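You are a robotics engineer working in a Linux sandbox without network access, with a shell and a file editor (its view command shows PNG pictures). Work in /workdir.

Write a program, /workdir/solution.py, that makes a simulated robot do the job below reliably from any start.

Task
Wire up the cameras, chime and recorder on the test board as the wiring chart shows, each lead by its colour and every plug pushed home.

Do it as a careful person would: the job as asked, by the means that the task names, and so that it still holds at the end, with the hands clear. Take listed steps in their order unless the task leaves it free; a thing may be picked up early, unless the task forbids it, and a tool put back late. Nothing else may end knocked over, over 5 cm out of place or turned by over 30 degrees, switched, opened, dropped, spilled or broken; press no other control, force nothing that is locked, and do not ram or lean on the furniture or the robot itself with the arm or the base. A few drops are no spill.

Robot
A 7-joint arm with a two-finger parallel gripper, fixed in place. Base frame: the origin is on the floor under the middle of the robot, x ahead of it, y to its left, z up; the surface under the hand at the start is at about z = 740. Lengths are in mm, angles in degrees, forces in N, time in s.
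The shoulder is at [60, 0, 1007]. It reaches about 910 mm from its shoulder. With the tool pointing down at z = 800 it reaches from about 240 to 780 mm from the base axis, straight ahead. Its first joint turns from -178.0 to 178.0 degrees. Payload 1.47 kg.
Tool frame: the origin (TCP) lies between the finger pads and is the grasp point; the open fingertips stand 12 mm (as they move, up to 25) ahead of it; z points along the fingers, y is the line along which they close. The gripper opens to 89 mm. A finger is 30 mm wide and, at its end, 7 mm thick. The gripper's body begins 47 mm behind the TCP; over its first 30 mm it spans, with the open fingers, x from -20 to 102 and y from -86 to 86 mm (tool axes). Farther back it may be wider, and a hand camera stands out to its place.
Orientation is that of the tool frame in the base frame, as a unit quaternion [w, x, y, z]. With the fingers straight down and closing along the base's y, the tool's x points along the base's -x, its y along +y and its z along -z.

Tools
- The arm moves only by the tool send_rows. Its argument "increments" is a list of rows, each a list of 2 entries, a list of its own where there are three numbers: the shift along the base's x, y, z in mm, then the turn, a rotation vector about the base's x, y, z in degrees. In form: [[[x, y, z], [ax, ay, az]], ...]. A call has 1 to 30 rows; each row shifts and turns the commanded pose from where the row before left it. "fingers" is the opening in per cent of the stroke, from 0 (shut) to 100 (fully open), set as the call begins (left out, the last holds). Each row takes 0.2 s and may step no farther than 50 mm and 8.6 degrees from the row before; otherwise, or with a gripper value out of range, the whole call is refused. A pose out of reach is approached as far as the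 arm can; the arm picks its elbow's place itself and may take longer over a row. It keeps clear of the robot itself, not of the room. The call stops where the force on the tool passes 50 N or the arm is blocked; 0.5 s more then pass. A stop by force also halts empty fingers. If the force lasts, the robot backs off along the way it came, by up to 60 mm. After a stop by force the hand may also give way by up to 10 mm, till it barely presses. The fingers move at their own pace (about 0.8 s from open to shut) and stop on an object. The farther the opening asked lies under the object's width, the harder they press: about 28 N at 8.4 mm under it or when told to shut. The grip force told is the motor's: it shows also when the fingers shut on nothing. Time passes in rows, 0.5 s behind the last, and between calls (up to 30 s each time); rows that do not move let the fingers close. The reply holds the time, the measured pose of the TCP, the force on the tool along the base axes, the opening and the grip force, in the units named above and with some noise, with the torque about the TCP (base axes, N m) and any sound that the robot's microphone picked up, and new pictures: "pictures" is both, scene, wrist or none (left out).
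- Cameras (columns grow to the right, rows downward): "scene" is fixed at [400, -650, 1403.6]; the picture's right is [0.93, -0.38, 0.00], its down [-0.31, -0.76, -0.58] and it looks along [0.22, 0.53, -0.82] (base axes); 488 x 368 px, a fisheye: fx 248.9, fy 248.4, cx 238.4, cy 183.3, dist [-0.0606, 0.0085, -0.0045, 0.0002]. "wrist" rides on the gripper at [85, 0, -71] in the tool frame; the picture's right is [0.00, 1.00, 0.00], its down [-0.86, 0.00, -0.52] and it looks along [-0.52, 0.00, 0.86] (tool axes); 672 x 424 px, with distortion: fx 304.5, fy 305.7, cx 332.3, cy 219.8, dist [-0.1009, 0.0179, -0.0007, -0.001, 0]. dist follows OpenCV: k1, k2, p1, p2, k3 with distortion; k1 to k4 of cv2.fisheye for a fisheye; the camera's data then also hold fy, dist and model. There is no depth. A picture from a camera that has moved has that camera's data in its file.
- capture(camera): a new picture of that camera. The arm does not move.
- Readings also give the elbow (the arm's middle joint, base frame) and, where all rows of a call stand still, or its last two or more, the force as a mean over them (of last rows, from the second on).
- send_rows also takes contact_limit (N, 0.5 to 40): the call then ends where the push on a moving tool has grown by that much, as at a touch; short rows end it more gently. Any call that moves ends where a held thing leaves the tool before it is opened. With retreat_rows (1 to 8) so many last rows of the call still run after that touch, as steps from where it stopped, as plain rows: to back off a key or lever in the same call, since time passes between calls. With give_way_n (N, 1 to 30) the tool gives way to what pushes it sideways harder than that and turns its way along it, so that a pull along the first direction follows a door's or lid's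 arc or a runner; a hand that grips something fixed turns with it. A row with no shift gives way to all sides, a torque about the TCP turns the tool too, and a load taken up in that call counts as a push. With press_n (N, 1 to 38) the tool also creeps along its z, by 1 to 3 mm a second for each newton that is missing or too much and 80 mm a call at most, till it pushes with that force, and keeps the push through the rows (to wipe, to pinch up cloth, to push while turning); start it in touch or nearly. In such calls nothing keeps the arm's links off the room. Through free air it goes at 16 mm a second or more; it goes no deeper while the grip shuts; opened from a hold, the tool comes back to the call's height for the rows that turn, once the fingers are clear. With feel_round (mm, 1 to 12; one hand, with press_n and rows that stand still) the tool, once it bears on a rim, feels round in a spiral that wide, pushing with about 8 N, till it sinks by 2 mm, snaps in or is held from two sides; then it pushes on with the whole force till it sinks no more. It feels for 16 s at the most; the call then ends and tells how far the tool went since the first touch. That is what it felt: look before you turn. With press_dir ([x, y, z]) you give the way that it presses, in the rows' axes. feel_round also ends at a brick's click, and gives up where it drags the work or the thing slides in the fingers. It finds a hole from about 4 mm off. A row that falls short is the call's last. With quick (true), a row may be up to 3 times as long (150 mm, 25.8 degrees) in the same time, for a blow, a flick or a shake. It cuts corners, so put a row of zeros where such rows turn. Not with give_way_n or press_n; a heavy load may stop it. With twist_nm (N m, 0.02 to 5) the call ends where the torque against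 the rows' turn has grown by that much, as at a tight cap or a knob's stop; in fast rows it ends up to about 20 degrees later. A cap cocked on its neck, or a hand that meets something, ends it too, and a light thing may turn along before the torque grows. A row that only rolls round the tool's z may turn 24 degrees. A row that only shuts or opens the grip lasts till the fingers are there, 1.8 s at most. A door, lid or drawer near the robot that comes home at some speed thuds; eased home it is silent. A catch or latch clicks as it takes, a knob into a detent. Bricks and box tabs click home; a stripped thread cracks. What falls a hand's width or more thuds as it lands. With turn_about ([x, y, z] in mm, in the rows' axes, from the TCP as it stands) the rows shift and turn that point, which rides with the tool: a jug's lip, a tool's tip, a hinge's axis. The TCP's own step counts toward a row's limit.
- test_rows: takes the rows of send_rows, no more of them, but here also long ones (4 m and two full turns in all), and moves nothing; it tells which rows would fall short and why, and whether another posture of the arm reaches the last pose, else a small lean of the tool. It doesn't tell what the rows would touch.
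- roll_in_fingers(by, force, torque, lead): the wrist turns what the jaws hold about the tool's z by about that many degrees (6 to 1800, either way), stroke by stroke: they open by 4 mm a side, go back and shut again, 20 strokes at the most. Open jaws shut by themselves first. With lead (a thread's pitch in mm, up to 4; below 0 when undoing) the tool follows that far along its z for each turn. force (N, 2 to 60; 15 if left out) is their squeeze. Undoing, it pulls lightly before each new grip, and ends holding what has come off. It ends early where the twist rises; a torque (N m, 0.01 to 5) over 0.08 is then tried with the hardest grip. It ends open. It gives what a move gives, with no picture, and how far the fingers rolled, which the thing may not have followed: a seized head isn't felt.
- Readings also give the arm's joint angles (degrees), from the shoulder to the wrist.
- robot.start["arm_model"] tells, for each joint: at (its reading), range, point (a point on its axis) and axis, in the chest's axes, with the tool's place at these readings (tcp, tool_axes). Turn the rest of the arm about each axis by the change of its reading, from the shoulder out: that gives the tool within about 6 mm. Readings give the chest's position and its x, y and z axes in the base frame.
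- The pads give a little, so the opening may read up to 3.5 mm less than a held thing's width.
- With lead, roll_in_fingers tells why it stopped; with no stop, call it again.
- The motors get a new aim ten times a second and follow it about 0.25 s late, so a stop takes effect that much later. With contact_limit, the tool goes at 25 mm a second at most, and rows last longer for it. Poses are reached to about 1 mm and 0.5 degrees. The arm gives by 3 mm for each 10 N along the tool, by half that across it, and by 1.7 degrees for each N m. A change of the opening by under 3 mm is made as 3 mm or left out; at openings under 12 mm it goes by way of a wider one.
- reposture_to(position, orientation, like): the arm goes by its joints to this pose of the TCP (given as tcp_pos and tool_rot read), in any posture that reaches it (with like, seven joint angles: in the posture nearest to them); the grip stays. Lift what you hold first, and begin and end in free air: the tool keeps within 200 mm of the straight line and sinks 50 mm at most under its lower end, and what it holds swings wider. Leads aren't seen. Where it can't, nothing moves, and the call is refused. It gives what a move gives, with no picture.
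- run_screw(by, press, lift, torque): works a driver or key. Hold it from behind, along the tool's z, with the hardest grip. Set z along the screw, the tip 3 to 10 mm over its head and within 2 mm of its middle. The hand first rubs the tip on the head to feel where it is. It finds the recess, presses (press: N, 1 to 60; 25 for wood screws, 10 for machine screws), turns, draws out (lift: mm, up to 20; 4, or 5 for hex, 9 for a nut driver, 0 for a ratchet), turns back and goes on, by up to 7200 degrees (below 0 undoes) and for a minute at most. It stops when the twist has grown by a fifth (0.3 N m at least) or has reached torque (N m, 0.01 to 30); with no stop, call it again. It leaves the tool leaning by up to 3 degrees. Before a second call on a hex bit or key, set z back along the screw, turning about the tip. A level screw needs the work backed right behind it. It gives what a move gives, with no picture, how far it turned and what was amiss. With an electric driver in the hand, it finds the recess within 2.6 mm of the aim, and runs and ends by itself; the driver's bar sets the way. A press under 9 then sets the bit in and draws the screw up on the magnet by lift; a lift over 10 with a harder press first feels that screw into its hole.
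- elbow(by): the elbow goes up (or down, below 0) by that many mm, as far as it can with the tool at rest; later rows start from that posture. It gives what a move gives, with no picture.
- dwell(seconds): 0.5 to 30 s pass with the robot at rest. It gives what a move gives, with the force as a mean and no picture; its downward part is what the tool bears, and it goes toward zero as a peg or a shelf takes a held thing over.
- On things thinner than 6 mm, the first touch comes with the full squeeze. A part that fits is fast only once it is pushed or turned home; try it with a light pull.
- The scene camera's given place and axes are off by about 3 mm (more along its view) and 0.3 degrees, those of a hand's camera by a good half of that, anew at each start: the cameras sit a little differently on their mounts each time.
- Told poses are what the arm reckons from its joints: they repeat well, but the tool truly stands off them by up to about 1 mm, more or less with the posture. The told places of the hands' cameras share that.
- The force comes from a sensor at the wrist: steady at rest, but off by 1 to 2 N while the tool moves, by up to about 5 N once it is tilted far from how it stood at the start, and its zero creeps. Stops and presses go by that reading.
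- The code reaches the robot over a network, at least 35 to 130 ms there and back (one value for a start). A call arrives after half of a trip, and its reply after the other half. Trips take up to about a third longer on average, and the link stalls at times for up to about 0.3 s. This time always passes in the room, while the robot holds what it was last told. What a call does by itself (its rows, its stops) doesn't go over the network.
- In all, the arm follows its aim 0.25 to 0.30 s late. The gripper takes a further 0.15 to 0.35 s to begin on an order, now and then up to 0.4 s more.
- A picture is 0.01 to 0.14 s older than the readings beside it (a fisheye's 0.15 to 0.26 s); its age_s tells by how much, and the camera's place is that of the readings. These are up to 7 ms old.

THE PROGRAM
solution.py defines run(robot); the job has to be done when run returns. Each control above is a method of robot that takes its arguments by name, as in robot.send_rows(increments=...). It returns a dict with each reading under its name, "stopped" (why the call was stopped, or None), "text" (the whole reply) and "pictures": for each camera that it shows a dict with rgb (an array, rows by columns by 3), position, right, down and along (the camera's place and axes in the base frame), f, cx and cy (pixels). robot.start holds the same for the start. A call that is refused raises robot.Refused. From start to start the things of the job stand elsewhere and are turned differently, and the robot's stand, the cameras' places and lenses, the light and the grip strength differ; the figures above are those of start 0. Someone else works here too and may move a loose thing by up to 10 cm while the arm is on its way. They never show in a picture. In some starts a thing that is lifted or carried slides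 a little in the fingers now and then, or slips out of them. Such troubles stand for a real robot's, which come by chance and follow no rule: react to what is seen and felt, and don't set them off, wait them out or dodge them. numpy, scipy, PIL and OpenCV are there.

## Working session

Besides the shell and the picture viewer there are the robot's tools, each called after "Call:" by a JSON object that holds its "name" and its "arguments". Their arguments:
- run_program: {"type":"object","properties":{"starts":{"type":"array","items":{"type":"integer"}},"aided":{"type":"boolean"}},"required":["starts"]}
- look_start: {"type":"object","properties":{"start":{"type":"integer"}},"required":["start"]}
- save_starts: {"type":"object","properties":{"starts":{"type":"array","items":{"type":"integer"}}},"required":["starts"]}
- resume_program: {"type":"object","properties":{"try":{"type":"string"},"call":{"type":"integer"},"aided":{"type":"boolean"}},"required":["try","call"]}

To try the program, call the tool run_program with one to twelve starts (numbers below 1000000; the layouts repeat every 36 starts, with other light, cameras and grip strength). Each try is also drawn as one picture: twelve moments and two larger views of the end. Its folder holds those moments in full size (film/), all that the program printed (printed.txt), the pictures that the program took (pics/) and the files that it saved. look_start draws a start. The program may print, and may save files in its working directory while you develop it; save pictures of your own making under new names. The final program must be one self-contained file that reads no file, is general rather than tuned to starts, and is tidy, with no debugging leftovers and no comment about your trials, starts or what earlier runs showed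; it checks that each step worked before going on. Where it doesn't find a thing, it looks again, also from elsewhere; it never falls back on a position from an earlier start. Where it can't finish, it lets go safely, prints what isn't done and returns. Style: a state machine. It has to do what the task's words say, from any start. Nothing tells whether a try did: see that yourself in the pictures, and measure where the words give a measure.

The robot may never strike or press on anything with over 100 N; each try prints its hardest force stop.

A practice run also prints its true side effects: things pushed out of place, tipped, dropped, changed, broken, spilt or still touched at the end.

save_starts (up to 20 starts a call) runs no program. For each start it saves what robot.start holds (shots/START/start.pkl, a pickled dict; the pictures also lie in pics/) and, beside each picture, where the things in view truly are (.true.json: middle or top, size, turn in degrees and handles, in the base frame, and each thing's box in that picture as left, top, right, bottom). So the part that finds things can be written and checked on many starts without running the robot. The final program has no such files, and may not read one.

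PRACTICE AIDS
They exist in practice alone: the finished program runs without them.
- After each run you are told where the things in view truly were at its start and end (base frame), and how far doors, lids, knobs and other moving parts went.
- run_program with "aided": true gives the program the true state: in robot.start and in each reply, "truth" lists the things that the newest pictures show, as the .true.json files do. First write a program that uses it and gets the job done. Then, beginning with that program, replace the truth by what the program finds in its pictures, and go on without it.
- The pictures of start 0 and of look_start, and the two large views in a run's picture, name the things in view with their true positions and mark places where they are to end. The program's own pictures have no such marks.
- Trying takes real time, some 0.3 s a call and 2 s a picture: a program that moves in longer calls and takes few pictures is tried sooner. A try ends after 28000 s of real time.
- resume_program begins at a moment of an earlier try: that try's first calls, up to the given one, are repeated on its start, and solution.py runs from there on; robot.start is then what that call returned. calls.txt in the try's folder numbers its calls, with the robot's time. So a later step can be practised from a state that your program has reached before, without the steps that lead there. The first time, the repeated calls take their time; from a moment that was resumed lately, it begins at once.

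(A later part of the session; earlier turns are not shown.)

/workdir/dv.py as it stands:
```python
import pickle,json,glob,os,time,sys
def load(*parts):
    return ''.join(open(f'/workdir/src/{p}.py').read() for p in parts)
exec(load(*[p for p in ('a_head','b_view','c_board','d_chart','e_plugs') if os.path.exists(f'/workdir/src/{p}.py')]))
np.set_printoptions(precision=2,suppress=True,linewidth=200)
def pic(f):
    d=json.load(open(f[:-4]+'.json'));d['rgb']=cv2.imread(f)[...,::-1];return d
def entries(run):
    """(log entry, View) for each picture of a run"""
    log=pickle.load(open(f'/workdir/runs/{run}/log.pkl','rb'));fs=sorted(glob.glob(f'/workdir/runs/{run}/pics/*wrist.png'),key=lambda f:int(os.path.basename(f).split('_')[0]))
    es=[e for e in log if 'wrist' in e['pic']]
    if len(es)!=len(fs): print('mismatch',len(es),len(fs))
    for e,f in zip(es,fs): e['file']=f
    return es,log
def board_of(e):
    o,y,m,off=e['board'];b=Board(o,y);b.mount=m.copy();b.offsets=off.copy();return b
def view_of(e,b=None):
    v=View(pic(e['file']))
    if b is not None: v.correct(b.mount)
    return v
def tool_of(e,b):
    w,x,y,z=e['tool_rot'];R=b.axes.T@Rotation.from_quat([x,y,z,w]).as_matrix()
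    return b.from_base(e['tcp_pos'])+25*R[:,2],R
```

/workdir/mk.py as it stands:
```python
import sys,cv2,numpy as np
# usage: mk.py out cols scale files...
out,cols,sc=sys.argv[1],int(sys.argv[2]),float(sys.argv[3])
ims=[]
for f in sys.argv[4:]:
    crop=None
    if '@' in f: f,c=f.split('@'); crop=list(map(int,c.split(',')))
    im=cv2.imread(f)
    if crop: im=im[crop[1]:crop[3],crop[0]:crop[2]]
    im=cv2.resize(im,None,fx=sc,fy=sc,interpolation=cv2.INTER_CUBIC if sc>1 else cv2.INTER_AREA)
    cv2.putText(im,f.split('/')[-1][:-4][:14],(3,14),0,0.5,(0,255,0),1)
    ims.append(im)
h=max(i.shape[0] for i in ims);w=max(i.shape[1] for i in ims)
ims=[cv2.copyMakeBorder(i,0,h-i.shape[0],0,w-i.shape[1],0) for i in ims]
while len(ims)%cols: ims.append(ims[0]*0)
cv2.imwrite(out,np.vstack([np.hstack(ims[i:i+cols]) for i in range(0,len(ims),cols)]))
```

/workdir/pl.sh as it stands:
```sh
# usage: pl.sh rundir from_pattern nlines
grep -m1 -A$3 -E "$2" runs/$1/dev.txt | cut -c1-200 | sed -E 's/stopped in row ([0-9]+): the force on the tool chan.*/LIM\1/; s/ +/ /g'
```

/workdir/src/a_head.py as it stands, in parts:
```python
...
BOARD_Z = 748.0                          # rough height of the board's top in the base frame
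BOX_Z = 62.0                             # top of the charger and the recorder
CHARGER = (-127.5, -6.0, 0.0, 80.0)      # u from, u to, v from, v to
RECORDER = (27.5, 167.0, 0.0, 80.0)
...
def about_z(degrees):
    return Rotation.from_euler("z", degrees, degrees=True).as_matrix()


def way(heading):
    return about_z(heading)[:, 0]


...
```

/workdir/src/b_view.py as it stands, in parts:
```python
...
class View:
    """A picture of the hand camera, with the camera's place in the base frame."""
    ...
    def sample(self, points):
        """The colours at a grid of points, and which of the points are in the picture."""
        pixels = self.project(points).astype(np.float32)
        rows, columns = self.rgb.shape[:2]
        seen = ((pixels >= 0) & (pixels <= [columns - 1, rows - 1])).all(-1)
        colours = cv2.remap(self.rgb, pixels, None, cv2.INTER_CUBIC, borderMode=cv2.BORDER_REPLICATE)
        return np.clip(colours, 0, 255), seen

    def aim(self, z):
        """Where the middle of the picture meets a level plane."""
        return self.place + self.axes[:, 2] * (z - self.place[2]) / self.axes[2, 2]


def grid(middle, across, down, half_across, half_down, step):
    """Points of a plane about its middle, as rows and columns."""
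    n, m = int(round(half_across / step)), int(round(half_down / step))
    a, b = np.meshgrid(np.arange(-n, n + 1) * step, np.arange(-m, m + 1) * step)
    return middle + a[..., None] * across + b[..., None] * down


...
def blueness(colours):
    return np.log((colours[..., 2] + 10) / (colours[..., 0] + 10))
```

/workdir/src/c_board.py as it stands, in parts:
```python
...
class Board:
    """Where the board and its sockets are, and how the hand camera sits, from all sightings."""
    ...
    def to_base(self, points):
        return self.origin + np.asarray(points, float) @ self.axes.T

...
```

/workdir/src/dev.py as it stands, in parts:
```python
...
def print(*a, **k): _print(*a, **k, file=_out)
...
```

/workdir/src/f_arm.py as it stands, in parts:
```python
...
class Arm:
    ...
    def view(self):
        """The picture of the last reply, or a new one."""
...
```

```bash
cd /workdir && cat kin.py | head -50; python - <<'E'
import pickle,numpy as np
s=pickle.load(open('shots/16/start.pkl','rb'))
m=s['arm_model']
print(m if len(str(m))<2500 else str(m)[:2500])
log=pickle.load(open('runs/013_start16/log.pkl','rb'))
for e in log:
    if e['call']=='test_rows' and 'fall short' in e['text']: print(e['n'],e['text'][:420])
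for e in log[76:81]: print(e['joint angles'],e['tcp_pos'])
E
```

```text
import numpy as np,pickle
from scipy.spatial.transform import Rotation as Ro
from scipy.optimize import minimize
np.set_printoptions(precision=0,suppress=True,linewidth=200)
st=pickle.load(open('shots/0/start.pkl','rb'));M=st['arm_model']
AT=np.array(M['at']);PT=np.array(M['point'])+[0,0,1007];AX=np.array(M['axis']);AX/=np.linalg.norm(AX,axis=1)[:,None]
T0=np.array(M['tcp'])+[0,0,1007];R0=np.array(M['tool_axes']).T;RNG=np.array(M['range'])
def rot(a,t):
    K=np.array([[0,-a[2],a[1]],[a[2],0,-a[0]],[-a[1],a[0],0]]);return np.eye(3)+np.sin(t)*K+(1-np.cos(t))*K@K
def fk(q):
    R=np.eye(3);t=np.zeros(3);P=[];A=[]
    for i in range(7):
        P.append(R@PT[i]+t);A.append(R@AX[i])
        r=rot(AX[i],np.radians(q[i]-AT[i]));t=t+R@(PT[i]-r@PT[i]);R=R@r
    p=R@T0+t;A=np.array(A);P=np.array(P)
    return p,R@R0,np.vstack([np.cross(A,p-P).T,A.T*300])*np.pi/180,P
def ik(p,R,q,pref=None,W=None,n=150):
    q=np.array(q,float)
    for i in range(n):
        pp,RR,J,_=fk(q)
        e=np.r_[p-pp,Ro.from_matrix(R@RR.T).as_rotvec()*300]
        Ji=J.T@np.linalg.inv(J@J.T+0.01*np.eye(6))
        dq=Ji@e
        if pref is not None and i<n-10:
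            N=np.linalg.svd(J)[2][-1]
            dq+=N*np.clip(N@((pref-q)*W)*0.3,-3,3)
        q=q+dq/max(1,np.abs(dq).max()/10)
    return q,np.linalg.norm(e)
def ori(yaw,head,tilt):
    return Ro.from_euler('z',yaw+head,degrees=True).as_matrix()@Ro.from_euler('y',-tilt,degrees=True).as_matrix()@np.diag([-1,1,-1.])
boards=pickle.load(open('boards.pkl','rb'))
def W(s,p):
    x,y,yaw=boards[s];return np.array([x,y,748])+Ro.from_euler('z',yaw,degrees=True).apply(p)
def family(p,R,q0):
    q,e=ik(p,R,q0,n=60)
    if e>1: return None
    out=[q]
    for sg in (1,-1):
        qq=q.copy();Np=None
        for k in range(70):
            N=np.linalg.svd(fk(qq)[2])[2][-1]
            if Np is None: N=N*sg
            elif N@Np<0: N=-N
            Np=N;qq,e=ik(p,R,qq+N*5,n=2)
            if (qq[:6]<RNG[:6,0]).any() or (qq[:6]>RNG[:6,1]).any(): break
            out=out+[qq] if sg>0 else [qq]+out
    return np.array(out)
if __name__=='__main__':
  for s in (32,16,0,7,4,20):
    for tilt in (0,10,20,30):
{'at': [49.95, 4.11, 1.13, 88.4, -0.1, 87.67, -129.0], 'range': [[-175.0, 175.0], [-116.0, 118.0], [-175.0, 175.0], [-3.0, 181.0], [-175.0, 175.0], [-95.0, 178.0], [-175.0, 175.0]], 'point': [[60.0, 0.0, 0.0], [60.0, 0.0, 0.0], [73.5, 16.1, 292.2], [106.4, 56.8, 288.5], [323.6, 325.6, 350.9], [323.6, 325.6, 350.9], [371.2, 384.4, 253.7]], 'axis': [[0.0, 0.0, 1.0], [-0.7654, 0.6435, 0.0], [0.0461, 0.0549, 0.9974], [-0.7779, 0.6284, 0.0014], [0.6277, 0.7772, -0.0438], [-0.778, 0.6283, -0.0003], [-0.0018, -0.0027, -1.0]], 'slides': [False, False, False, False, False, False, False], 'tcp': [371.0, 384.0, 103.9], 'tool_axes': [[-1.0, -0.0013, 0.0018], [-0.0014, 1.0, -0.0027], [-0.0018, -0.0027, -1.0]]}
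62 would fall short: row 1 (row 1: the arm is stretched; short by 51.0 mm and 1.0 degrees; no clear posture reaches the last pose from here; it does with the tool turned by [30.0, 0.0, 2.0] degrees about the base axes)
63 would fall short: row 1 (row 1: the arm is stretched; short by 42.0 mm and 1.0 degrees; no clear posture reaches the last pose from here; it does with the tool turned by [30.0, 0.0, 3.0] degrees about the base axes)
64 would fall short: row 1 (row 1: the arm is stretched; short by 33.0 mm and 0.0 degrees; no clear posture reaches the last pose from here; it does with the tool turned by [30.0, 0.0, 3.0] degrees about the base axes)
65 would fall short: row 1 (row 1: the arm is stretched; short by 24.0 mm and 0.0 degrees; no clear posture reaches the last pose from here; it does with the tool turned by [30.0, 0.0, 4.0] degrees about the base axes)
66 would fall short: row 1 (row 1: the arm is stretched; short by 15.0 mm and 0.0 degrees; no clear posture reaches the last pose from here; it does with the tool turned by [30.0, 0.0, 5.0] degrees about the base axes)
67 would fall short: row 1 (row 1: the arm is stretched; short by 4.0 mm and 0.0 degrees; no clear posture reaches the last pose from here; it does with the tool turned by [15.0, 0.0, 3.0] degrees about the base axes)
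[96.2, 46.7, -21.3, 81.7, 7.1, 40.3, 32.9] [203.7, 682.5, 819.7]
[86.4, 62.3, -18.3, 54.3, 8.6, 50.6, 29.9] [256.2, 734.3, 809.5]
[84.8, 65.9, -17.8, 47.2, 8.6, 55.0, 30.0] [260.4, 738.6, 807.0]
[86.9, 61.3, -18.6, 56.1, 8.1, 49.1, 30.4] [256.9, 734.1, 812.0]
[84.9, 61.3, -17.1, 57.0, 8.2, 48.0, 28.8] [270.8, 728.3, 804.1]
```

```bash
cd /workdir && cat > t15.py <<'E'
from dv import *
import subprocess
fs=[]
for run in sys.argv[2:]:
    es,log=entries(run)
    sel=[e for e in es if e.get('lead') and e['lead'][1]==int(sys.argv[1])]
    print(run,[(e['n'],round(e['gripper_width'])) for e in sel])
    k=[i for i,e in enumerate(sel) if e['gripper_width']<20][0]
    fs+=[sel[k-2]['file'],sel[k]['file'],sel[k+2]['file']]
subprocess.run(['python','mk.py','tmp/a.png','3','0.9']+fs)
E
python t15.py 6 013_start{1,3,20,38}
```

```text
013_start1 [(137, 27), (138, 27), (139, 27), (142, 14), (143, 14), (144, 14), (150, 27), (151, 27)]
013_start3 [(150, 27), (151, 27), (152, 27), (155, 14), (156, 14), (157, 14), (166, 27), (167, 27)]
013_start20 [(139, 27), (140, 27), (141, 27), (144, 14), (145, 14), (146, 14), (154, 27), (155, 27)]
013_start38 [(154, 27), (155, 27), (156, 27), (159, 14), (160, 14), (161, 14), (166, 27), (167, 27)]
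```

View /workdir/tmp/a.png

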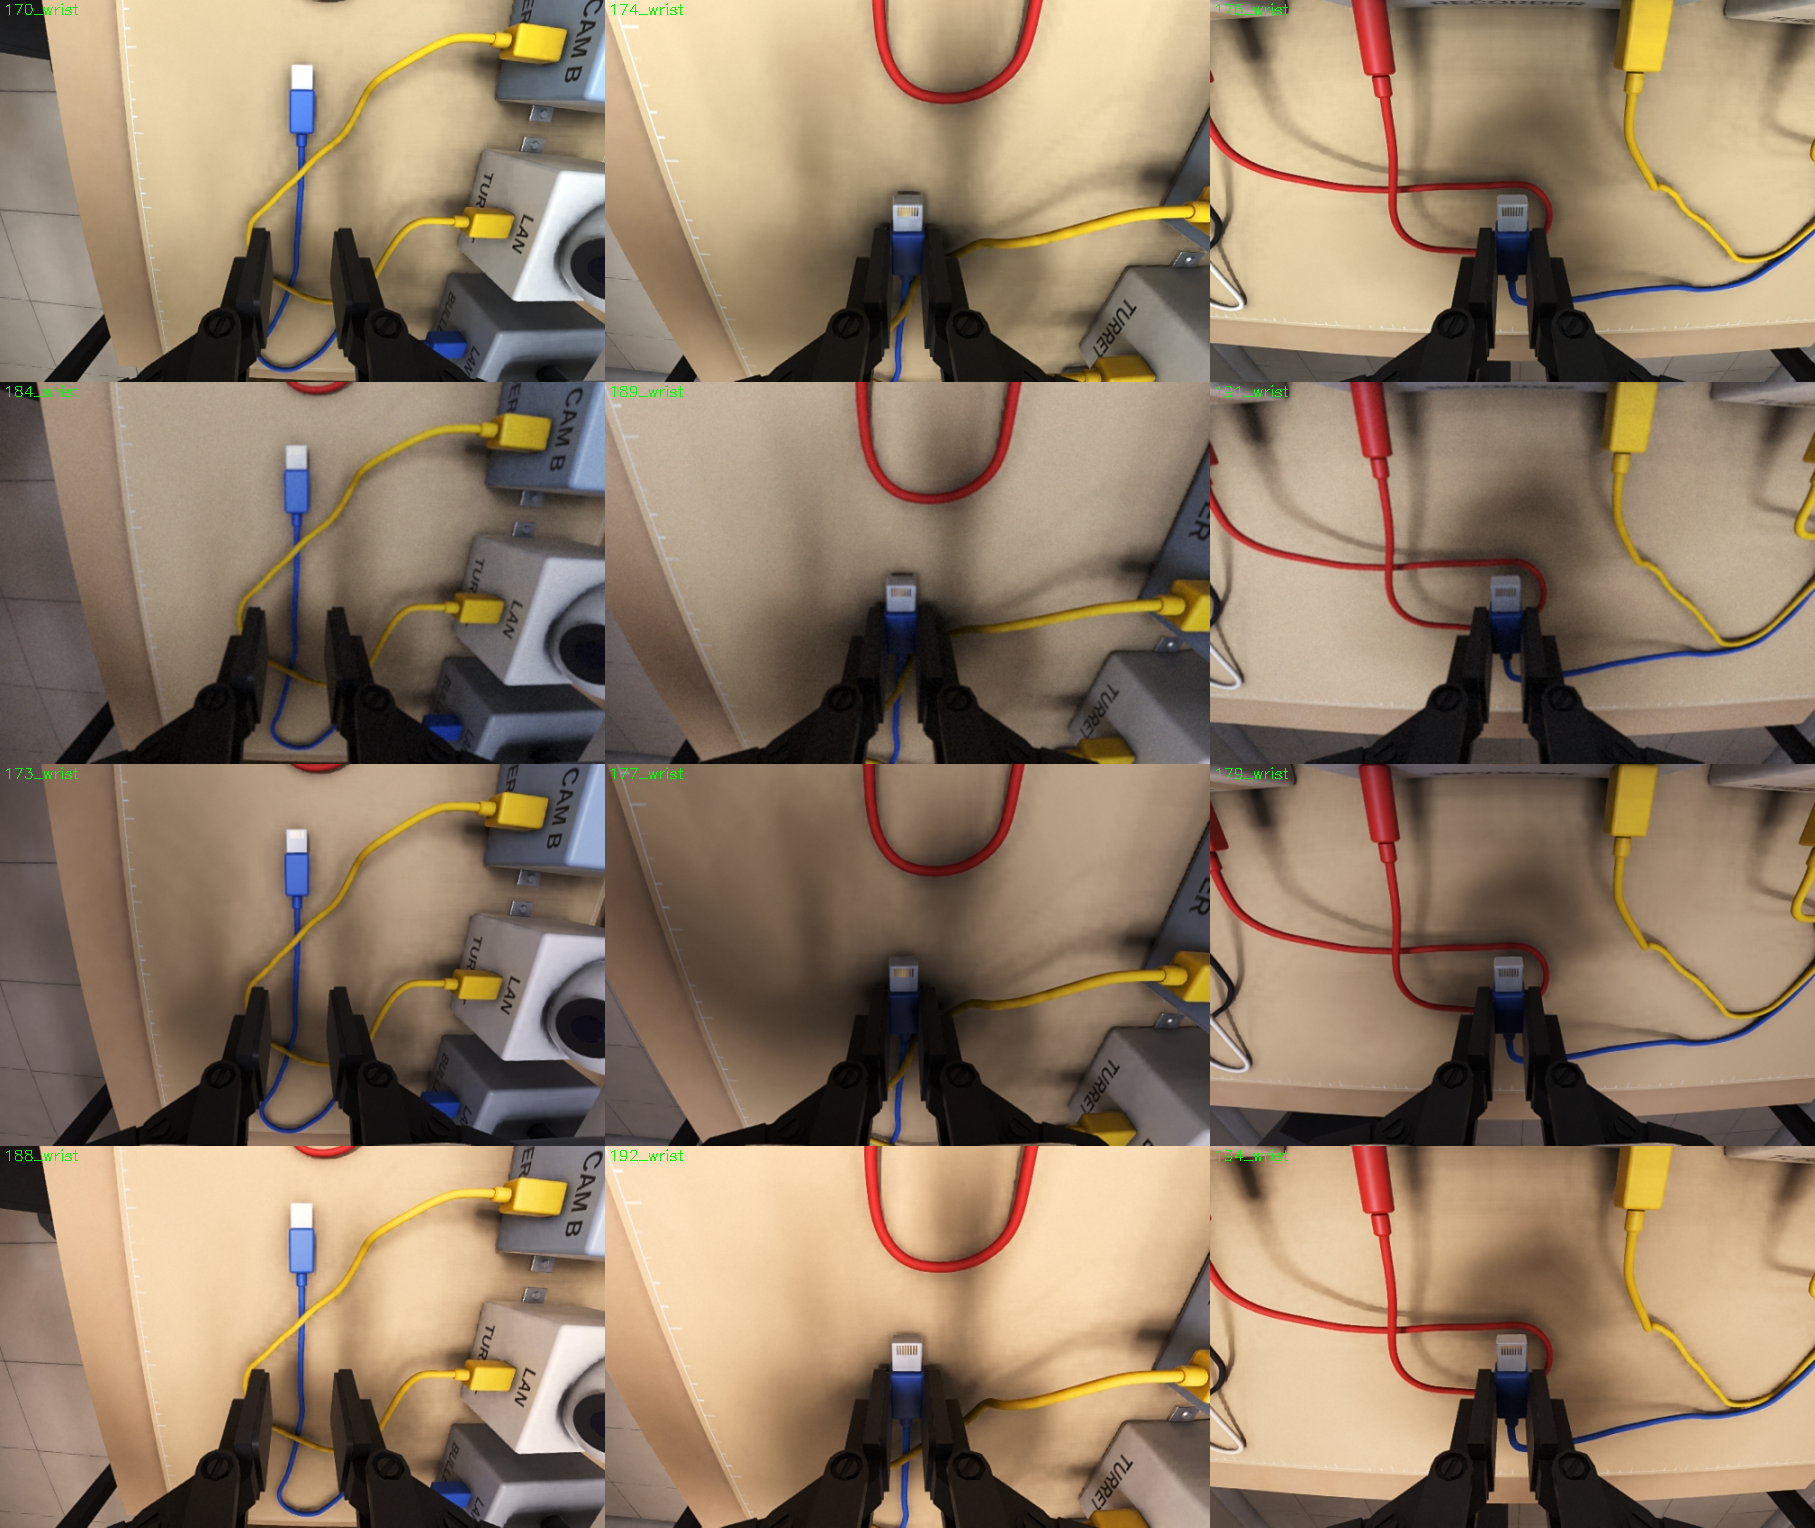

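```bash
cd /workdir && sh pl.sh 013_start16 "^#3 " 28 | cut -c1-150; python t15.py 8 012_start{6,13,16} 010_start2
```

```text
#3 t11 F[40.3, -150.4, 135.0] A[179.9, 14.9, -0.2] w28.1 f[0, 0, 0] j[112, 25, 58, -105] PIC
[3, 4, 5, 6, 7]
board [477.95 527.34 744.64] -46.70098494481866
#4 t14 F[-49.9, -39.8, 12.5] A[90.3, 12.0, 0.1] w28.1 f[0, 0, 0] j[97, 35, 37, -8]
#5 t16 F[-49.8, -39.8, 4.0] A[90.3, 12.0, 0.1] w28.1 f[0, 0, 0] j[97, 36, 36, -8] row 5: LIM; the commanded pose now lies on the row's line, as far al
#6 t17 F[-50.1, -25.2, 18.0] A[89.7, 12.0, -0.5] w28.1 f[0, 0, 0] j[92, 34, 40, -6]
#7 t20 F[-51.0, 2.1, 16.9] A[89.3, 11.2, -0.4] w28.1 f[-1, -4, 1] j[83, 33, 44, -4] row 11: LIM; the commanded pose now lies on the row's line, as far
face 16.0571051232279
#8 t21 F[-49.6, -32.4, 68.2] A[90.8, 12.8, 0.1] w28.1 f[0, 0, 0] j[95, 30, 42, -5]
#9 t24 F[233.4, -39.0, 14.0] A[90.2, 12.3, 0.2] w28.1 f[0, 0, 0] j[92, 40, 40, -37]
#10 t26 F[233.6, -39.5, 4.0] A[90.2, 12.2, 0.2] w28.1 f[0, 0, 0] j[92, 40, 39, -38] row 6: LIM; the commanded pose now lies on the row's line, as far 
#11 t26 F[232.4, -24.8, 17.7] A[90.2, 12.2, 0.2] w28.1 f[0, 0, 0] j[88, 39, 42, -36]
#12 t29 F[235.9, -0.9, 15.6] A[90.5, 10.4, 0.5] w28.1 f[0, -2, 1] j[77, 37, 48, -32] row 11: LIM; the commanded pose now lies on the row's line, as fa
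face 13.137453126231254
#13 t30 F[235.5, -34.4, 66.0] A[89.9, 12.4, -0.1] w28.1 f[0, 0, 0] j[91, 34, 45, -33]
#14 t34 F[-205.5, -39.1, 13.6] A[89.8, 12.3, -0.2] w28.1 f[0, 0, 0] j[73, 29, 47, 13]
#15 t36 F[-205.5, -39.5, 4.1] A[89.7, 12.1, -0.2] w28.1 f[0, 0, 0] j[73, 29, 46, 13] row 6: LIM; the commanded pose now lies on the row's line, as far
#16 t37 F[-203.7, -25.0, 17.1] A[90.2, 11.9, 0.3] w28.1 f[0, 0, 0] j[68, 28, 50, 13]
#17 t39 F[-209.9, -13.4, 13.9] A[90.9, 10.2, 0.4] w28.1 f[0, -1, 0] j[59, 28, 55, 14] row 8: LIM; the commanded pose now lies on the row's line, as fa
face 0.6117998449843469
#18 t40 F[-210.1, -47.7, 64.5] A[90.0, 12.2, 0.1] w28.1 f[0, 0, 0] j[75, 26, 51, 15]
#19 t43 F[0.4, -92.8, 330.4] A[90.0, 31.2, 0.1] w28.1 f[0, 0, 0] j[110, -13, 42, 19] PIC
board [500.41 541.77 748. ] -45.209119007697765
#20 t47 F[-205.2, -119.9, 70.9] A[0.2, 12.1, -0.1] w28.1 f[0, 0, 0] j[69, 26, 74, 105] PIC
[0, 1, 2]
#21 t49 F[35.3, -119.7, 70.6] A[359.8, 11.9, 0.0] w28.1 f[0, 0, 0] j[98, 24, 57, 82] PIC
[4, 5, 6]
#22 t51 F[245.1, -119.3, 70.2] A[359.8, 11.9, 0.0] w28.1 f[0, 0, 0] j[97, 26, 53, 61] PIC
[8, 9]
012_start6 [(163, 27), (164, 27), (168, 14), (169, 14), (170, 14), (176, 27)]
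012_start13 [(154, 27), (155, 27), (159, 14), (160, 14), (161, 14), (177, 27)]
012_start16 [(155, 27), (156, 27), (160, 14), (161, 14), (162, 14), (167, 27)]
010_start2 [(149, 27), (150, 27), (151, 27), (155, 14), (156, 14), (157, 14), (164, 27)]
```

View /workdir/tmp/a.png

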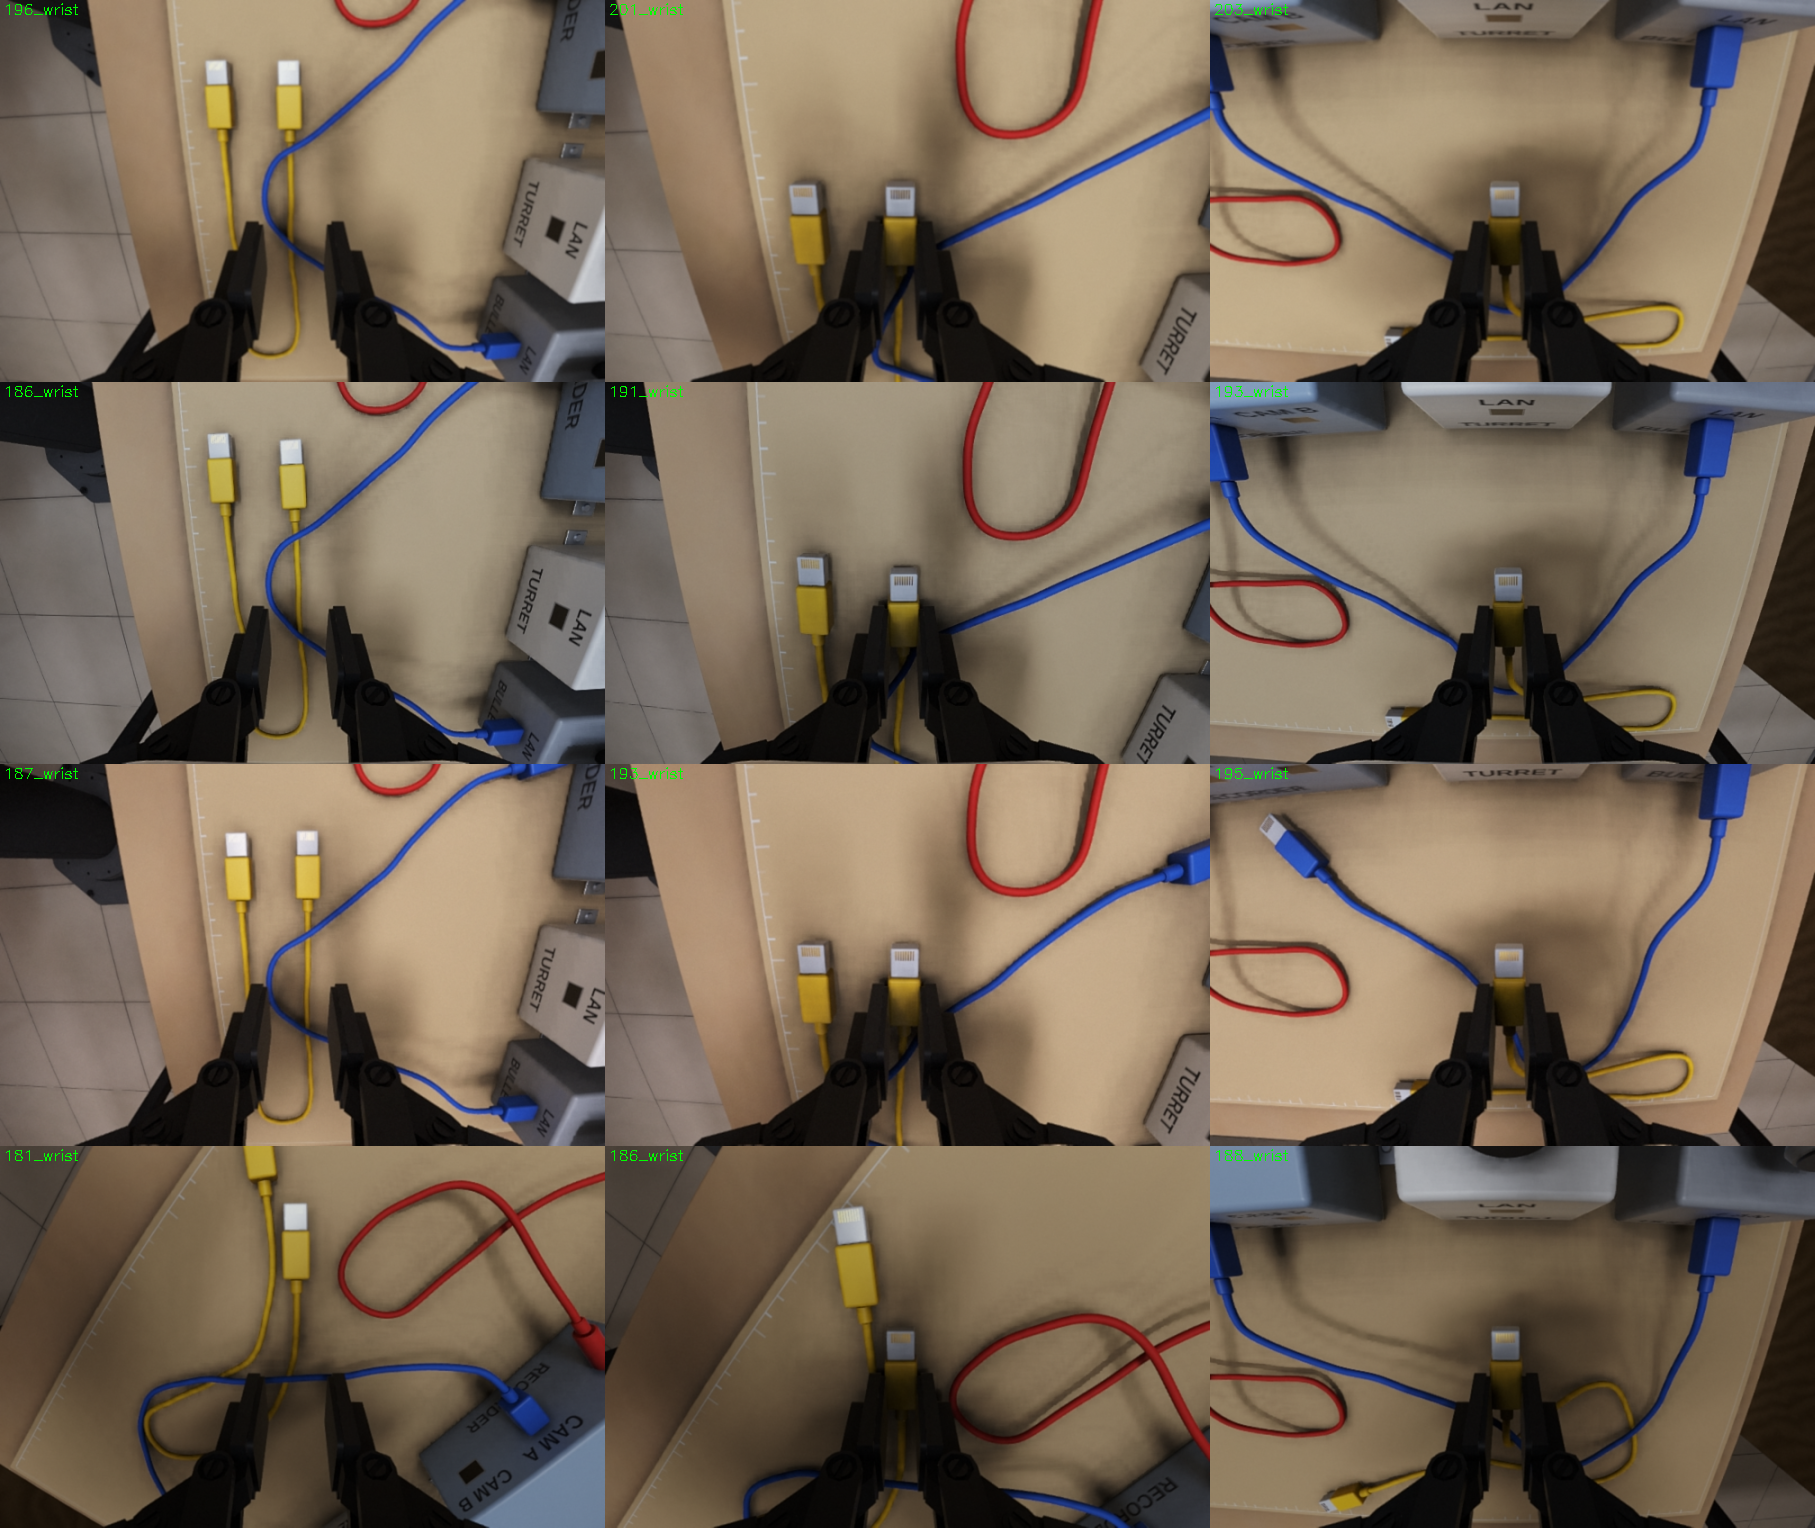

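Call:
{"name": "save_starts", "arguments": {"starts": [100,101,102,103,104,105,106,107,108,109,110,111,112,113,114,115,116,117,118,119]}}

```text
shots/100: start.pkl, pics/000_scene.true.json, pics/000_wrist.true.json
shots/101: start.pkl, pics/000_scene.true.json, pics/000_wrist.true.json
shots/102: start.pkl, pics/000_scene.true.json, pics/000_wrist.true.json
shots/103: start.pkl, pics/000_scene.true.json, pics/000_wrist.true.json
shots/104: start.pkl, pics/000_scene.true.json, pics/000_wrist.true.json
shots/105: start.pkl, pics/000_scene.true.json, pics/000_wrist.true.json
shots/106: start.pkl, pics/000_scene.true.json, pics/000_wrist.true.json
shots/107: start.pkl, pics/000_scene.true.json, pics/000_wrist.true.json
shots/108: start.pkl, pics/000_scene.true.json, pics/000_wrist.true.json
shots/109: start.pkl, pics/000_scene.true.json, pics/000_wrist.true.json
shots/110: start.pkl, pics/000_scene.true.json, pics/000_wrist.true.json
shots/111: start.pkl, pics/000_scene.true.json, pics/000_wrist.true.json
shots/112: start.pkl, pics/000_scene.true.json, pics/000_wrist.true.json
shots/113: start.pkl, pics/000_scene.true.json, pics/000_wrist.true.json
shots/114: start.pkl, pics/000_scene.true.json, pics/000_wrist.true.json
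shots/115: start.pkl, pics/000_scene.true.json, pics/000_wrist.true.json
shots/116: start.pkl, pics/000_scene.true.json, pics/000_wrist.true.json
shots/117: start.pkl, pics/000_scene.true.json, pics/000_wrist.true.json
shots/118: start.pkl, pics/000_scene.true.json, pics/000_wrist.true.json
shots/119: start.pkl, pics/000_scene.true.json, pics/000_wrist.true.json
```

Call:
{"name": "save_starts", "arguments": {"starts": [120,121,122,123,124,125,126,127,128,129,130,131,132,133,134,135,136,137,138,139]}}

```text
shots/120: start.pkl, pics/000_scene.true.json, pics/000_wrist.true.json
shots/121: start.pkl, pics/000_scene.true.json, pics/000_wrist.true.json
shots/122: start.pkl, pics/000_scene.true.json, pics/000_wrist.true.json
shots/123: start.pkl, pics/000_scene.true.json, pics/000_wrist.true.json
shots/124: start.pkl, pics/000_scene.true.json, pics/000_wrist.true.json
shots/125: start.pkl, pics/000_scene.true.json, pics/000_wrist.true.json
shots/126: start.pkl, pics/000_scene.true.json, pics/000_wrist.true.json
shots/127: start.pkl, pics/000_scene.true.json, pics/000_wrist.true.json
shots/128: start.pkl, pics/000_scene.true.json, pics/000_wrist.true.json
shots/129: start.pkl, pics/000_scene.true.json, pics/000_wrist.true.json
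shots/130: start.pkl, pics/000_scene.true.json, pics/000_wrist.true.json
shots/131: start.pkl, pics/000_scene.true.json, pics/000_wrist.true.json
shots/132: start.pkl, pics/000_scene.true.json, pics/000_wrist.true.json
shots/133: start.pkl, pics/000_scene.true.json, pics/000_wrist.true.json
shots/134: start.pkl, pics/000_scene.true.json, pics/000_wrist.true.json
shots/135: start.pkl, pics/000_scene.true.json, pics/000_wrist.true.json
shots/136: start.pkl, pics/000_scene.true.json, pics/000_wrist.true.json
shots/137: start.pkl, pics/000_scene.true.json, pics/000_wrist.true.json
shots/138: start.pkl, pics/000_scene.true.json, pics/000_wrist.true.json
shots/139: start.pkl, pics/000_scene.true.json, pics/000_wrist.true.json
```

Call:
{"name": "save_starts", "arguments": {"starts": [140,141,142,143,144,145,146,147,148,149,150,151,152,153,154,155,156,157,158,159]}}

```text
shots/140: start.pkl, pics/000_scene.true.json, pics/000_wrist.true.json
shots/141: start.pkl, pics/000_scene.true.json, pics/000_wrist.true.json
shots/142: start.pkl, pics/000_scene.true.json, pics/000_wrist.true.json
shots/143: start.pkl, pics/000_scene.true.json, pics/000_wrist.true.json
shots/144: start.pkl, pics/000_scene.true.json, pics/000_wrist.true.json
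shots/145: start.pkl, pics/000_scene.true.json, pics/000_wrist.true.json
shots/146: start.pkl, pics/000_scene.true.json, pics/000_wrist.true.json
shots/147: start.pkl, pics/000_scene.true.json, pics/000_wrist.true.json
shots/148: start.pkl, pics/000_scene.true.json, pics/000_wrist.true.json
shots/149: start.pkl, pics/000_scene.true.json, pics/000_wrist.true.json
shots/150: start.pkl, pics/000_scene.true.json, pics/000_wrist.true.json
shots/151: start.pkl, pics/000_scene.true.json, pics/000_wrist.true.json
shots/152: start.pkl, pics/000_scene.true.json, pics/000_wrist.true.json
shots/153: start.pkl, pics/000_scene.true.json, pics/000_wrist.true.json
shots/154: start.pkl, pics/000_scene.true.json, pics/000_wrist.true.json
shots/155: start.pkl, pics/000_scene.true.json, pics/000_wrist.true.json
shots/156: start.pkl, pics/000_scene.true.json, pics/000_wrist.true.json
shots/157: start.pkl, pics/000_scene.true.json, pics/000_wrist.true.json
shots/158: start.pkl, pics/000_scene.true.json, pics/000_wrist.true.json
shots/159: start.pkl, pics/000_scene.true.json, pics/000_wrist.true.json
```

```bash
cd /workdir && cat > t16.py <<'E'
from dv import *
boards=pickle.load(open('boards.pkl','rb'))
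rows=[]
for s in sorted(int(d) for d in os.listdir('shots')):
    st=pickle.load(open(f'shots/{s}/start.pkl','rb'))
    v=View(st['pictures']['wrist'])
    x,y,yaw=boards[s%36]
    b=Board([x,y,748],yaw);b.origin=b.to_base([0,61,0])
    pts=b.to_base(grid(np.array([0,-120,0.]),np.array([1,0,0]),np.array([0,1,0]),350,80,4))
    c,seen=v.sample(pts);c=c[seen];c=c[c.max(1)>60]
    w=np.median(c,0);hi=np.percentile(c,95,axis=0)
    g=v.rgb.mean(-1);noise=np.median(np.abs(g-cv2.GaussianBlur(g,(0,0),1.5)))
    sharp=np.percentile(np.abs(cv2.Laplacian(cv2.GaussianBlur(g,(0,0),.7),cv2.CV_32F)),99.5)/w.mean()
    rows.append((s,*w,*hi,np.log(w[2]/w[0]),np.log(w[0]/w[1]),noise,sharp*100))
R=np.array(rows)
for name,k in (('bright',2),('cast',7),('rg',8),('noise',9),('sharp',10)):
    o=np.argsort(R[:,k]);print(name);print(np.round(R[np.r_[o[:4],o[-5:]]],2))
E
python t16.py
```

```text
bright
[[ 25.   150.85 117.17  86.77 165.25 131.62  98.81  -0.55   0.25   0.81  54.41]
 [104.   137.46 128.2  113.45 168.75 162.86 145.87  -0.19   0.07   1.38  52.31]
 [ 33.   146.37 128.3  101.16 162.15 145.73 115.8   -0.37   0.13   1.26  30.97]
 [  2.   150.59 131.61 102.88 161.13 142.98 113.02  -0.38   0.13   0.57  28.21]
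 [155.   224.87 204.38 173.08 236.3  215.93 186.17  -0.26   0.1    1.7   46.98]
 [110.   233.98 212.76 178.99 240.94 220.81 189.6   -0.27   0.1    0.96  35.38]
 [ 17.   235.95 217.17 180.17 242.2  224.95 189.62  -0.27   0.08   0.94  20.68]
 [157.   243.91 223.38 196.57 255.   241.38 214.12  -0.22   0.09   0.79  39.77]
 [ 10.   254.22 237.14 201.68 255.   251.92 219.68  -0.23   0.07   1.42  36.28]]
cast
[[113.   189.59 150.05 105.46 227.6  188.44 140.51  -0.59   0.23   1.45  54.4 ]
 [147.   175.01 143.43  99.81 200.2  169.46 122.2   -0.56   0.2    1.16  49.61]
 [ 25.   150.85 117.17  86.77 165.25 131.62  98.81  -0.55   0.25   0.81  54.41]
 [106.   176.09 143.19 104.71 196.76 165.07 123.19  -0.52   0.21   1.33  45.68]
 [115.   201.29 186.35 159.9  214.65 200.71 174.97  -0.23   0.08   1.35  34.62]
 [  3.   200.47 180.94 159.55 212.95 194.78 172.89  -0.23   0.1    1.82  21.23]
 [157.   243.91 223.38 196.57 255.   241.38 214.12  -0.22   0.09   0.79  39.77]
 [116.   179.4  166.15 145.57 201.27 191.05 169.95  -0.21   0.08   0.79  37.87]
 [104.   137.46 128.2  113.45 168.75 162.86 145.87  -0.19   0.07   1.38  52.31]]
rg
[[127.   209.36 198.94 162.77 225.55 216.31 178.5   -0.25   0.05   0.69  37.49]
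 [152.   207.97 194.4  164.75 216.82 205.28 176.19  -0.23   0.07   1.37  24.66]
 [ 10.   254.22 237.14 201.68 255.   251.92 219.68  -0.23   0.07   1.42  36.28]
 [104.   137.46 128.2  113.45 168.75 162.86 145.87  -0.19   0.07   1.38  52.31]
 [144.   225.9  184.24 138.23 239.23 200.29 152.83  -0.49   0.2    1.49  35.87]
 [106.   176.09 143.19 104.71 196.76 165.07 123.19  -0.52   0.21   1.33  45.68]
 [141.   193.41 155.49 124.37 215.54 178.5  143.21  -0.44   0.22   1.27  29.05]
 [113.   189.59 150.05 105.46 227.6  188.44 140.51  -0.59   0.23   1.45  54.4 ]
 [ 25.   150.85 117.17  86.77 165.25 131.62  98.81  -0.55   0.25   0.81  54.41]]
noise
[[  2.   150.59 131.61 102.88 161.13 142.98 113.02  -0.38   0.13   0.57  28.21]
 [ 20.   196.07 168.99 143.08 213.59 187.22 161.83  -0.32   0.15   0.64  32.42]
 [105.   194.03 167.08 125.97 206.05 179.52 137.76  -0.43   0.15   0.67  27.01]
 [129.   165.45 149.44 126.57 177.12 161.9  140.38  -0.27   0.1    0.68  41.56]
 [ 15.   200.05 167.   131.87 231.76 200.2  161.5   -0.42   0.18   1.91  43.66]
 [ 27.   192.94 167.49 127.93 216.88 193.39 152.21  -0.41   0.14   1.95  47.09]
 [ 18.   224.11 189.04 144.31 235.13 200.95 156.19  -0.44   0.17   2.01  36.64]
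 [ 35.   203.05 182.55 158.71 225.77 208.98 186.67  -0.25   0.11   2.02  37.76]
 [107.   198.65 183.88 151.27 222.85 211.92 181.2   -0.27   0.08   2.1   38.31]]
sharp
[[ 22.   180.28 161.27 131.68 188.96 169.99 141.36  -0.31   0.11   0.92  16.01]
 [114.   199.03 169.44 126.01 218.05 194.56 151.64  -0.46   0.16   1.18  18.13]
 [  4.   186.06 171.92 144.58 209.47 200.69 174.11  -0.25   0.08   1.27  18.32]
 [ 31.   212.22 184.27 146.02 220.57 194.9  157.93  -0.37   0.14   1.49  19.55]
 [ 12.   200.9  169.6  130.8  215.4  184.13 143.9   -0.43   0.17   1.49  56.18]
 [ 36.   176.95 147.05 110.31 195.59 166.43 127.77  -0.47   0.19   0.8   56.78]
 [128.   177.39 150.11 118.29 190.39 163.69 131.05  -0.41   0.17   1.03  59.3 ]
 [108.   192.33 176.88 151.55 207.94 193.41 170.12  -0.24   0.08   0.97  60.18]
 [ 72.   199.91 175.02 142.54 226.39 204.09 169.05  -0.34   0.13   0.98  73.24]]
```

```bash
cd /workdir && cat > t17.py <<'E'
from dv import *
boards=pickle.load(open('boards.pkl','rb'))
def rough(view,dbg=False):
    step=4.0
    middle=view.aim(BOARD_Z+BOX_Z)
    facing=np.degrees(np.arctan2(middle[1],middle[0]))-90
    plan=grid(np.array([20.,10.]),np.array([1,0]),np.array([0,1]),168,88,step)
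    u,v=plan[...,0],plan[...,1]
    model=sum(w*((u>u0)&(u<u1)&(v>v0)&(v<v1)) for w,(u0,u1,v0,v1) in ((1.0,CHARGER),(1.5,RECORDER))).astype(np.float32)
    found=[]
    for yaw in facing+np.arange(-60,61,4):
        pts=grid(middle,way(yaw),way(yaw+90),640,560,step)
        c,seen=view.sample(pts)
        blue=np.clip(blueness(cv2.medianBlur(c,3)),-0.5,0.35)
        good=seen&(c.max(-1)>60)
        blue[~good]=np.median(blue[good])
        sc=cv2.matchTemplate(blue,model,cv2.TM_CCOEFF_NORMED)
        _,top,_,(i,j)=cv2.minMaxLoc(sc)
        p=pts[j+model.shape[0]//2,i+model.shape[1]//2]-about_z(yaw)@[20,10,BOX_Z]
        found.append((top,p,yaw))
    return sorted(found,key=lambda f:-f[0])
def rep(name,v,o,yaw):
    t=time.time();F=rough(v)
    ok=[f for f in F if np.linalg.norm((f[1]-o)[:2])<40 and abs((f[2]-yaw+180)%360-180)<15]
    bad=[f for f in F if np.linalg.norm((f[1]-o)[:2])>60]
    return name,round(ok[0][0],2) if ok else 0,round(bad[0][0],2) if bad else 0,int(np.linalg.norm((F[0][1]-o)[:2])),int(F[0][2]-yaw)
if __name__=='__main__':
  R=[]
  for s in sorted(int(d) for d in os.listdir('shots')):
    st=pickle.load(open(f'shots/{s}/start.pkl','rb'));v=View(st['pictures']['wrist'])
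    x,y,yaw=boards[s%36];o=Board([x,y,748],yaw).to_base([0,61,0])
    R.append(rep(s,v,o,yaw))
  R.sort(key=lambda r:r[1]-r[2]);print(R[:15],R[50])
  for d in sorted(glob.glob('runs/01[023]_*')):
    s=int(d.split('start')[1]);x,y,yaw=boards[s%36];o=Board([x,y,748],yaw).to_base([0,61,0])
    print(rep(s,View(pic(d+'/pics/001_wrist.png')),o,yaw),end=' ')
E
time python t17.py
```

```text
[(145, 0, 0.81, 149, -101), (146, 0, 0.74, 129, -100), (31, 0, 0.72, 128, -97), (130, 0, 0.71, 685, 14), (10, 0, 0.67, 119, -88), (112, 0, 0.67, 115, -94), (17, 0, 0.64, 890, 14), (155, 0.53, 0.67, 112, -90), (22, 0.56, 0.68, 1007, 14), (24, 0.57, 0.68, 296, -99), (127, 0.58, 0.69, 116, -94), (34, 0.57, 0.67, 473, -108), (154, 0.64, 0.69, 543, -107), (110, 0.61, 0.65, 818, 16), (119, 0.59, 0.63, 104, -80)] (18, 0.78, 0.59, 1, 0)
(2, 0.94, 0.56, 3, 0) (10, 0.84, 0.7, 6, 0) (13, 0.91, 0.57, 3, 1) (16, 0.92, 0.64, 3, 1) (6, 0.92, 0.61, 2, 1) (1, 0.9, 0.6, 7, 2) (10, 0.83, 0.69, 7, 0) (16, 0.92, 0.64, 0, 1) (20, 0.92, 0.6, 2, 1) (3, 0.89, 0.53, 0, 1) (32, 0.92, 0.51, 4, 0) (38, 0.9, 0.61, 1, 0) (4, 0.91, 0.65, 5, -1) (7, 0.92, 0.58, 1, 0) 
real	1m29.871s
user	1m27.345s
sys	0m2.041s
```

```bash
cd /workdir && python - <<'E'
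from dv import *
boards=pickle.load(open('boards.pkl','rb'))
R=[]
for s in sorted(int(d) for d in os.listdir('shots')):
    st=pickle.load(open(f'shots/{s}/start.pkl','rb'));t=np.array(st['tcp_pos'])
    x,y,yaw=boards[s%36];b=Board([x,y,748],yaw);b.origin=b.to_base([0,61,0])
    az=np.degrees(np.arctan2(t[1],t[0]))
    d=about_z(-az)@(b.to_base([20,40,0])-t)
    R.append([*t,np.hypot(*t[:2]),az,*d[:2],yaw+90-az,*st['joint angles'],*st['chest position']])
R=np.array(R);print(R.min(0));print(R.max(0));print(R.mean(0))
E
```

```text
[  26.8   -83.1  1033.9   358.04   -9.96  -56.59 -455.38  -41.88 -109.7   -59.8   -65.1    81.3   -40.8    74.4  -159.8    -0.2    -0.3  1006.7 ]
[ 532.7   506.5  1143.8   534.38   85.88  308.4   541.72   53.96   95.      8.     73.3   130.7    47.8   108.8   161.9     0.3     0.3  1007.2 ]
[ 306.82  272.65 1089.28  453.92   40.89  171.76    2.87    3.7    59.37  -17.09   -9.01  107.82   -5.61   86.21 -113.92   -0.01   -0.   1007.  ]
```

```bash
cd /workdir && python - <<'E'
from dv import *
for s in list(range(36))+[36,37,72,73,108,109,110,111,144,145,146]:
    st=pickle.load(open(f'shots/{s}/start.pkl','rb'));t=np.array(st['tcp_pos'])
    print(s,t.astype(int).tolist(),np.round(st['tool_rot'],2).tolist(),np.round(st['joint angles']).astype(int).tolist())
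E
```

```text
0 [353, 400, 1110] [0.0, 0.0, 1.0, 0.0] [53, 4, 1, 88, 0, 87, -126]
1 [86, 387, 1068] [0.0, 0.0, 1.0, 0.0] [86, -18, 0, 118, 0, 79, -94]
2 [124, 470, 1044] [0.0, 0.0, 1.0, 0.0] [82, -1, 1, 105, 0, 76, -98]
3 [414, -9, 1114] [0.0, 0.0, 1.0, 0.0] [-88, -52, 48, 112, 38, 105, 139]
4 [368, 386, 1109] [-0.0, 0.0, 1.0, -0.0] [51, 4, 1, 89, 0, 87, -128]
5 [381, 79, 1118] [0.0, 0.0, 1.0, 0.0] [83, -45, -42, 116, -28, 100, -134]
6 [363, -30, 1106] [0.0, 0.0, 1.0, 0.0] [72, -57, -41, 120, -35, 106, -144]
7 [349, 269, 1112] [0.0, -0.0, 1.0, 0.0] [44, -16, -1, 109, 0, 86, -137]
8 [187, 478, 1068] [0.0, 0.0, 1.0, 0.0] [75, 3, 0, 97, 0, 80, -105]
9 [258, 406, 1058] [0.0, 0.0, 1.0, 0.0] [63, -5, 1, 108, 0, 78, -116]
10 [389, -42, 1047] [0.0, 0.0, 1.0, 0.0] [65, -52, -47, 128, -36, 93, -151]
11 [438, 183, 1074] [0.0, 0.0, 1.0, 0.0] [84, -19, -49, 111, -14, 82, -142]
12 [372, 120, 1141] [0.0, 0.0, 1.0, 0.0] [69, -32, -32, 112, -17, 96, -141]
13 [237, 354, 1051] [0.0, 0.0, 1.0, -0.0] [63, -16, 0, 120, 0, 76, -117]
14 [451, -15, 1066] [0.0, 0.0, 1.0, 0.0] [79, -43, -57, 116, -35, 92, -150]
15 [391, 247, 1053] [0.0, 0.0, 1.0, -0.0] [44, -13, -7, 116, -2, 77, -142]
16 [370, 383, 1111] [-0.0, -0.0, 1.0, -0.0] [50, 4, 1, 88, 0, 88, -129]
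17 [391, -1, 1062] [0.0, 0.0, 1.0, 0.0] [82, -60, -48, 124, -41, 101, -137]
18 [366, 162, 1121] [0.0, 0.0, 1.0, 0.0] [64, -28, -26, 115, -12, 91, -139]
19 [33, 399, 1110] [0.0, -0.0, 1.0, 0.0] [93, -15, 0, 109, 0, 86, -86]
20 [160, 506, 1088] [0.0, 0.0, 1.0, 0.0] [78, 8, 0, 87, 0, 85, -101]
21 [348, 241, 1117] [0.0, 0.0, 1.0, 0.0] [44, -19, -4, 111, -1, 88, -139]
22 [366, -10, 1114] [0.0, 0.0, 1.0, 0.0] [80, -59, -41, 118, -37, 109, -137]
23 [295, 378, 1102] [0.0, 0.0, 1.0, 0.0] [57, -6, 1, 102, 0, 84, -122]
24 [532, -37, 1034] [0.0, 0.0, 1.0, 0.0] [-110, -50, 73, 103, 48, 94, 140]
25 [404, 348, 1047] [0.0, 0.0, 1.0, 0.0] [44, 2, 2, 101, 0, 77, -135]
26 [134, 378, 1136] [0.0, 0.0, 1.0, 0.0] [78, -16, 1, 106, 0, 90, -101]
27 [289, 397, 1057] [0.0, 0.0, 1.0, -0.0] [60, -4, 0, 106, 0, 78, -120]
28 [50, 388, 1057] [-0.0, 0.0, 1.0, -0.0] [90, -18, 1, 120, 0, 78, -89]
29 [406, 221, 1044] [0.0, 0.0, 1.0, 0.0] [53, -14, -18, 118, -4, 75, -144]
30 [378, 266, 1060] [0.0, 0.0, 1.0, 0.0] [44, -12, -3, 115, -1, 78, -139]
31 [457, 71, 1037] [0.0, 0.0, 1.0, 0.0] [52, -19, -36, 120, -11, 75, -160]
32 [375, 270, 1088] [0.0, 0.0, 1.0, 0.0] [44, -12, -3, 110, -1, 82, -139]
33 [369, 346, 1112] [0.0, 0.0, 1.0, 0.0] [47, -2, 2, 95, 0, 87, -132]
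34 [427, -55, 1129] [-0.0, -0.0, 1.0, -0.0] [-91, -44, 51, 107, 33, 102, 138]
35 [116, 374, 1126] [0.0, 0.0, 1.0, 0.0] [81, -18, 0, 109, 0, 89, -99]
36 [301, 327, 1046] [0.0, 0.0, 1.0, 0.0] [53, -14, 1, 119, 0, 76, -126]
37 [249, 354, 1049] [0.0, 0.0, 1.0, 0.0] [62, -15, 0, 119, 0, 76, -118]
72 [383, 292, 1132] [0.0, 0.0, 1.0, 0.0] [43, -7, 0, 97, 0, 90, -138]
73 [364, 389, 1114] [0.0, 0.0, 1.0, 0.0] [51, 4, 1, 88, 0, 88, -128]
108 [320, 423, 1137] [0.0, 0.0, 1.0, 0.0] [56, 6, 3, 82, 0, 92, -121]
109 [286, 385, 1130] [0.0, 0.0, 1.0, 0.0] [59, -5, 1, 95, 0, 90, -120]
110 [377, 102, 1080] [0.0, -0.0, 1.0, 0.0] [68, -37, -36, 124, -21, 88, -140]
111 [428, 318, 1033] [0.0, 0.0, 1.0, 0.0] [39, 2, 2, 104, 0, 74, -139]
144 [367, 123, 1139] [0.0, 0.0, 1.0, 0.0] [73, -34, -33, 113, -18, 97, -138]
145 [485, 31, 1044] [0.0, 0.0, 1.0, 0.0] [89, -36, -65, 113, -33, 85, -148]
146 [423, 22, 1038] [0.0, -0.0, 1.0, -0.0] [79, -47, -53, 124, -36, 89, -142]
```

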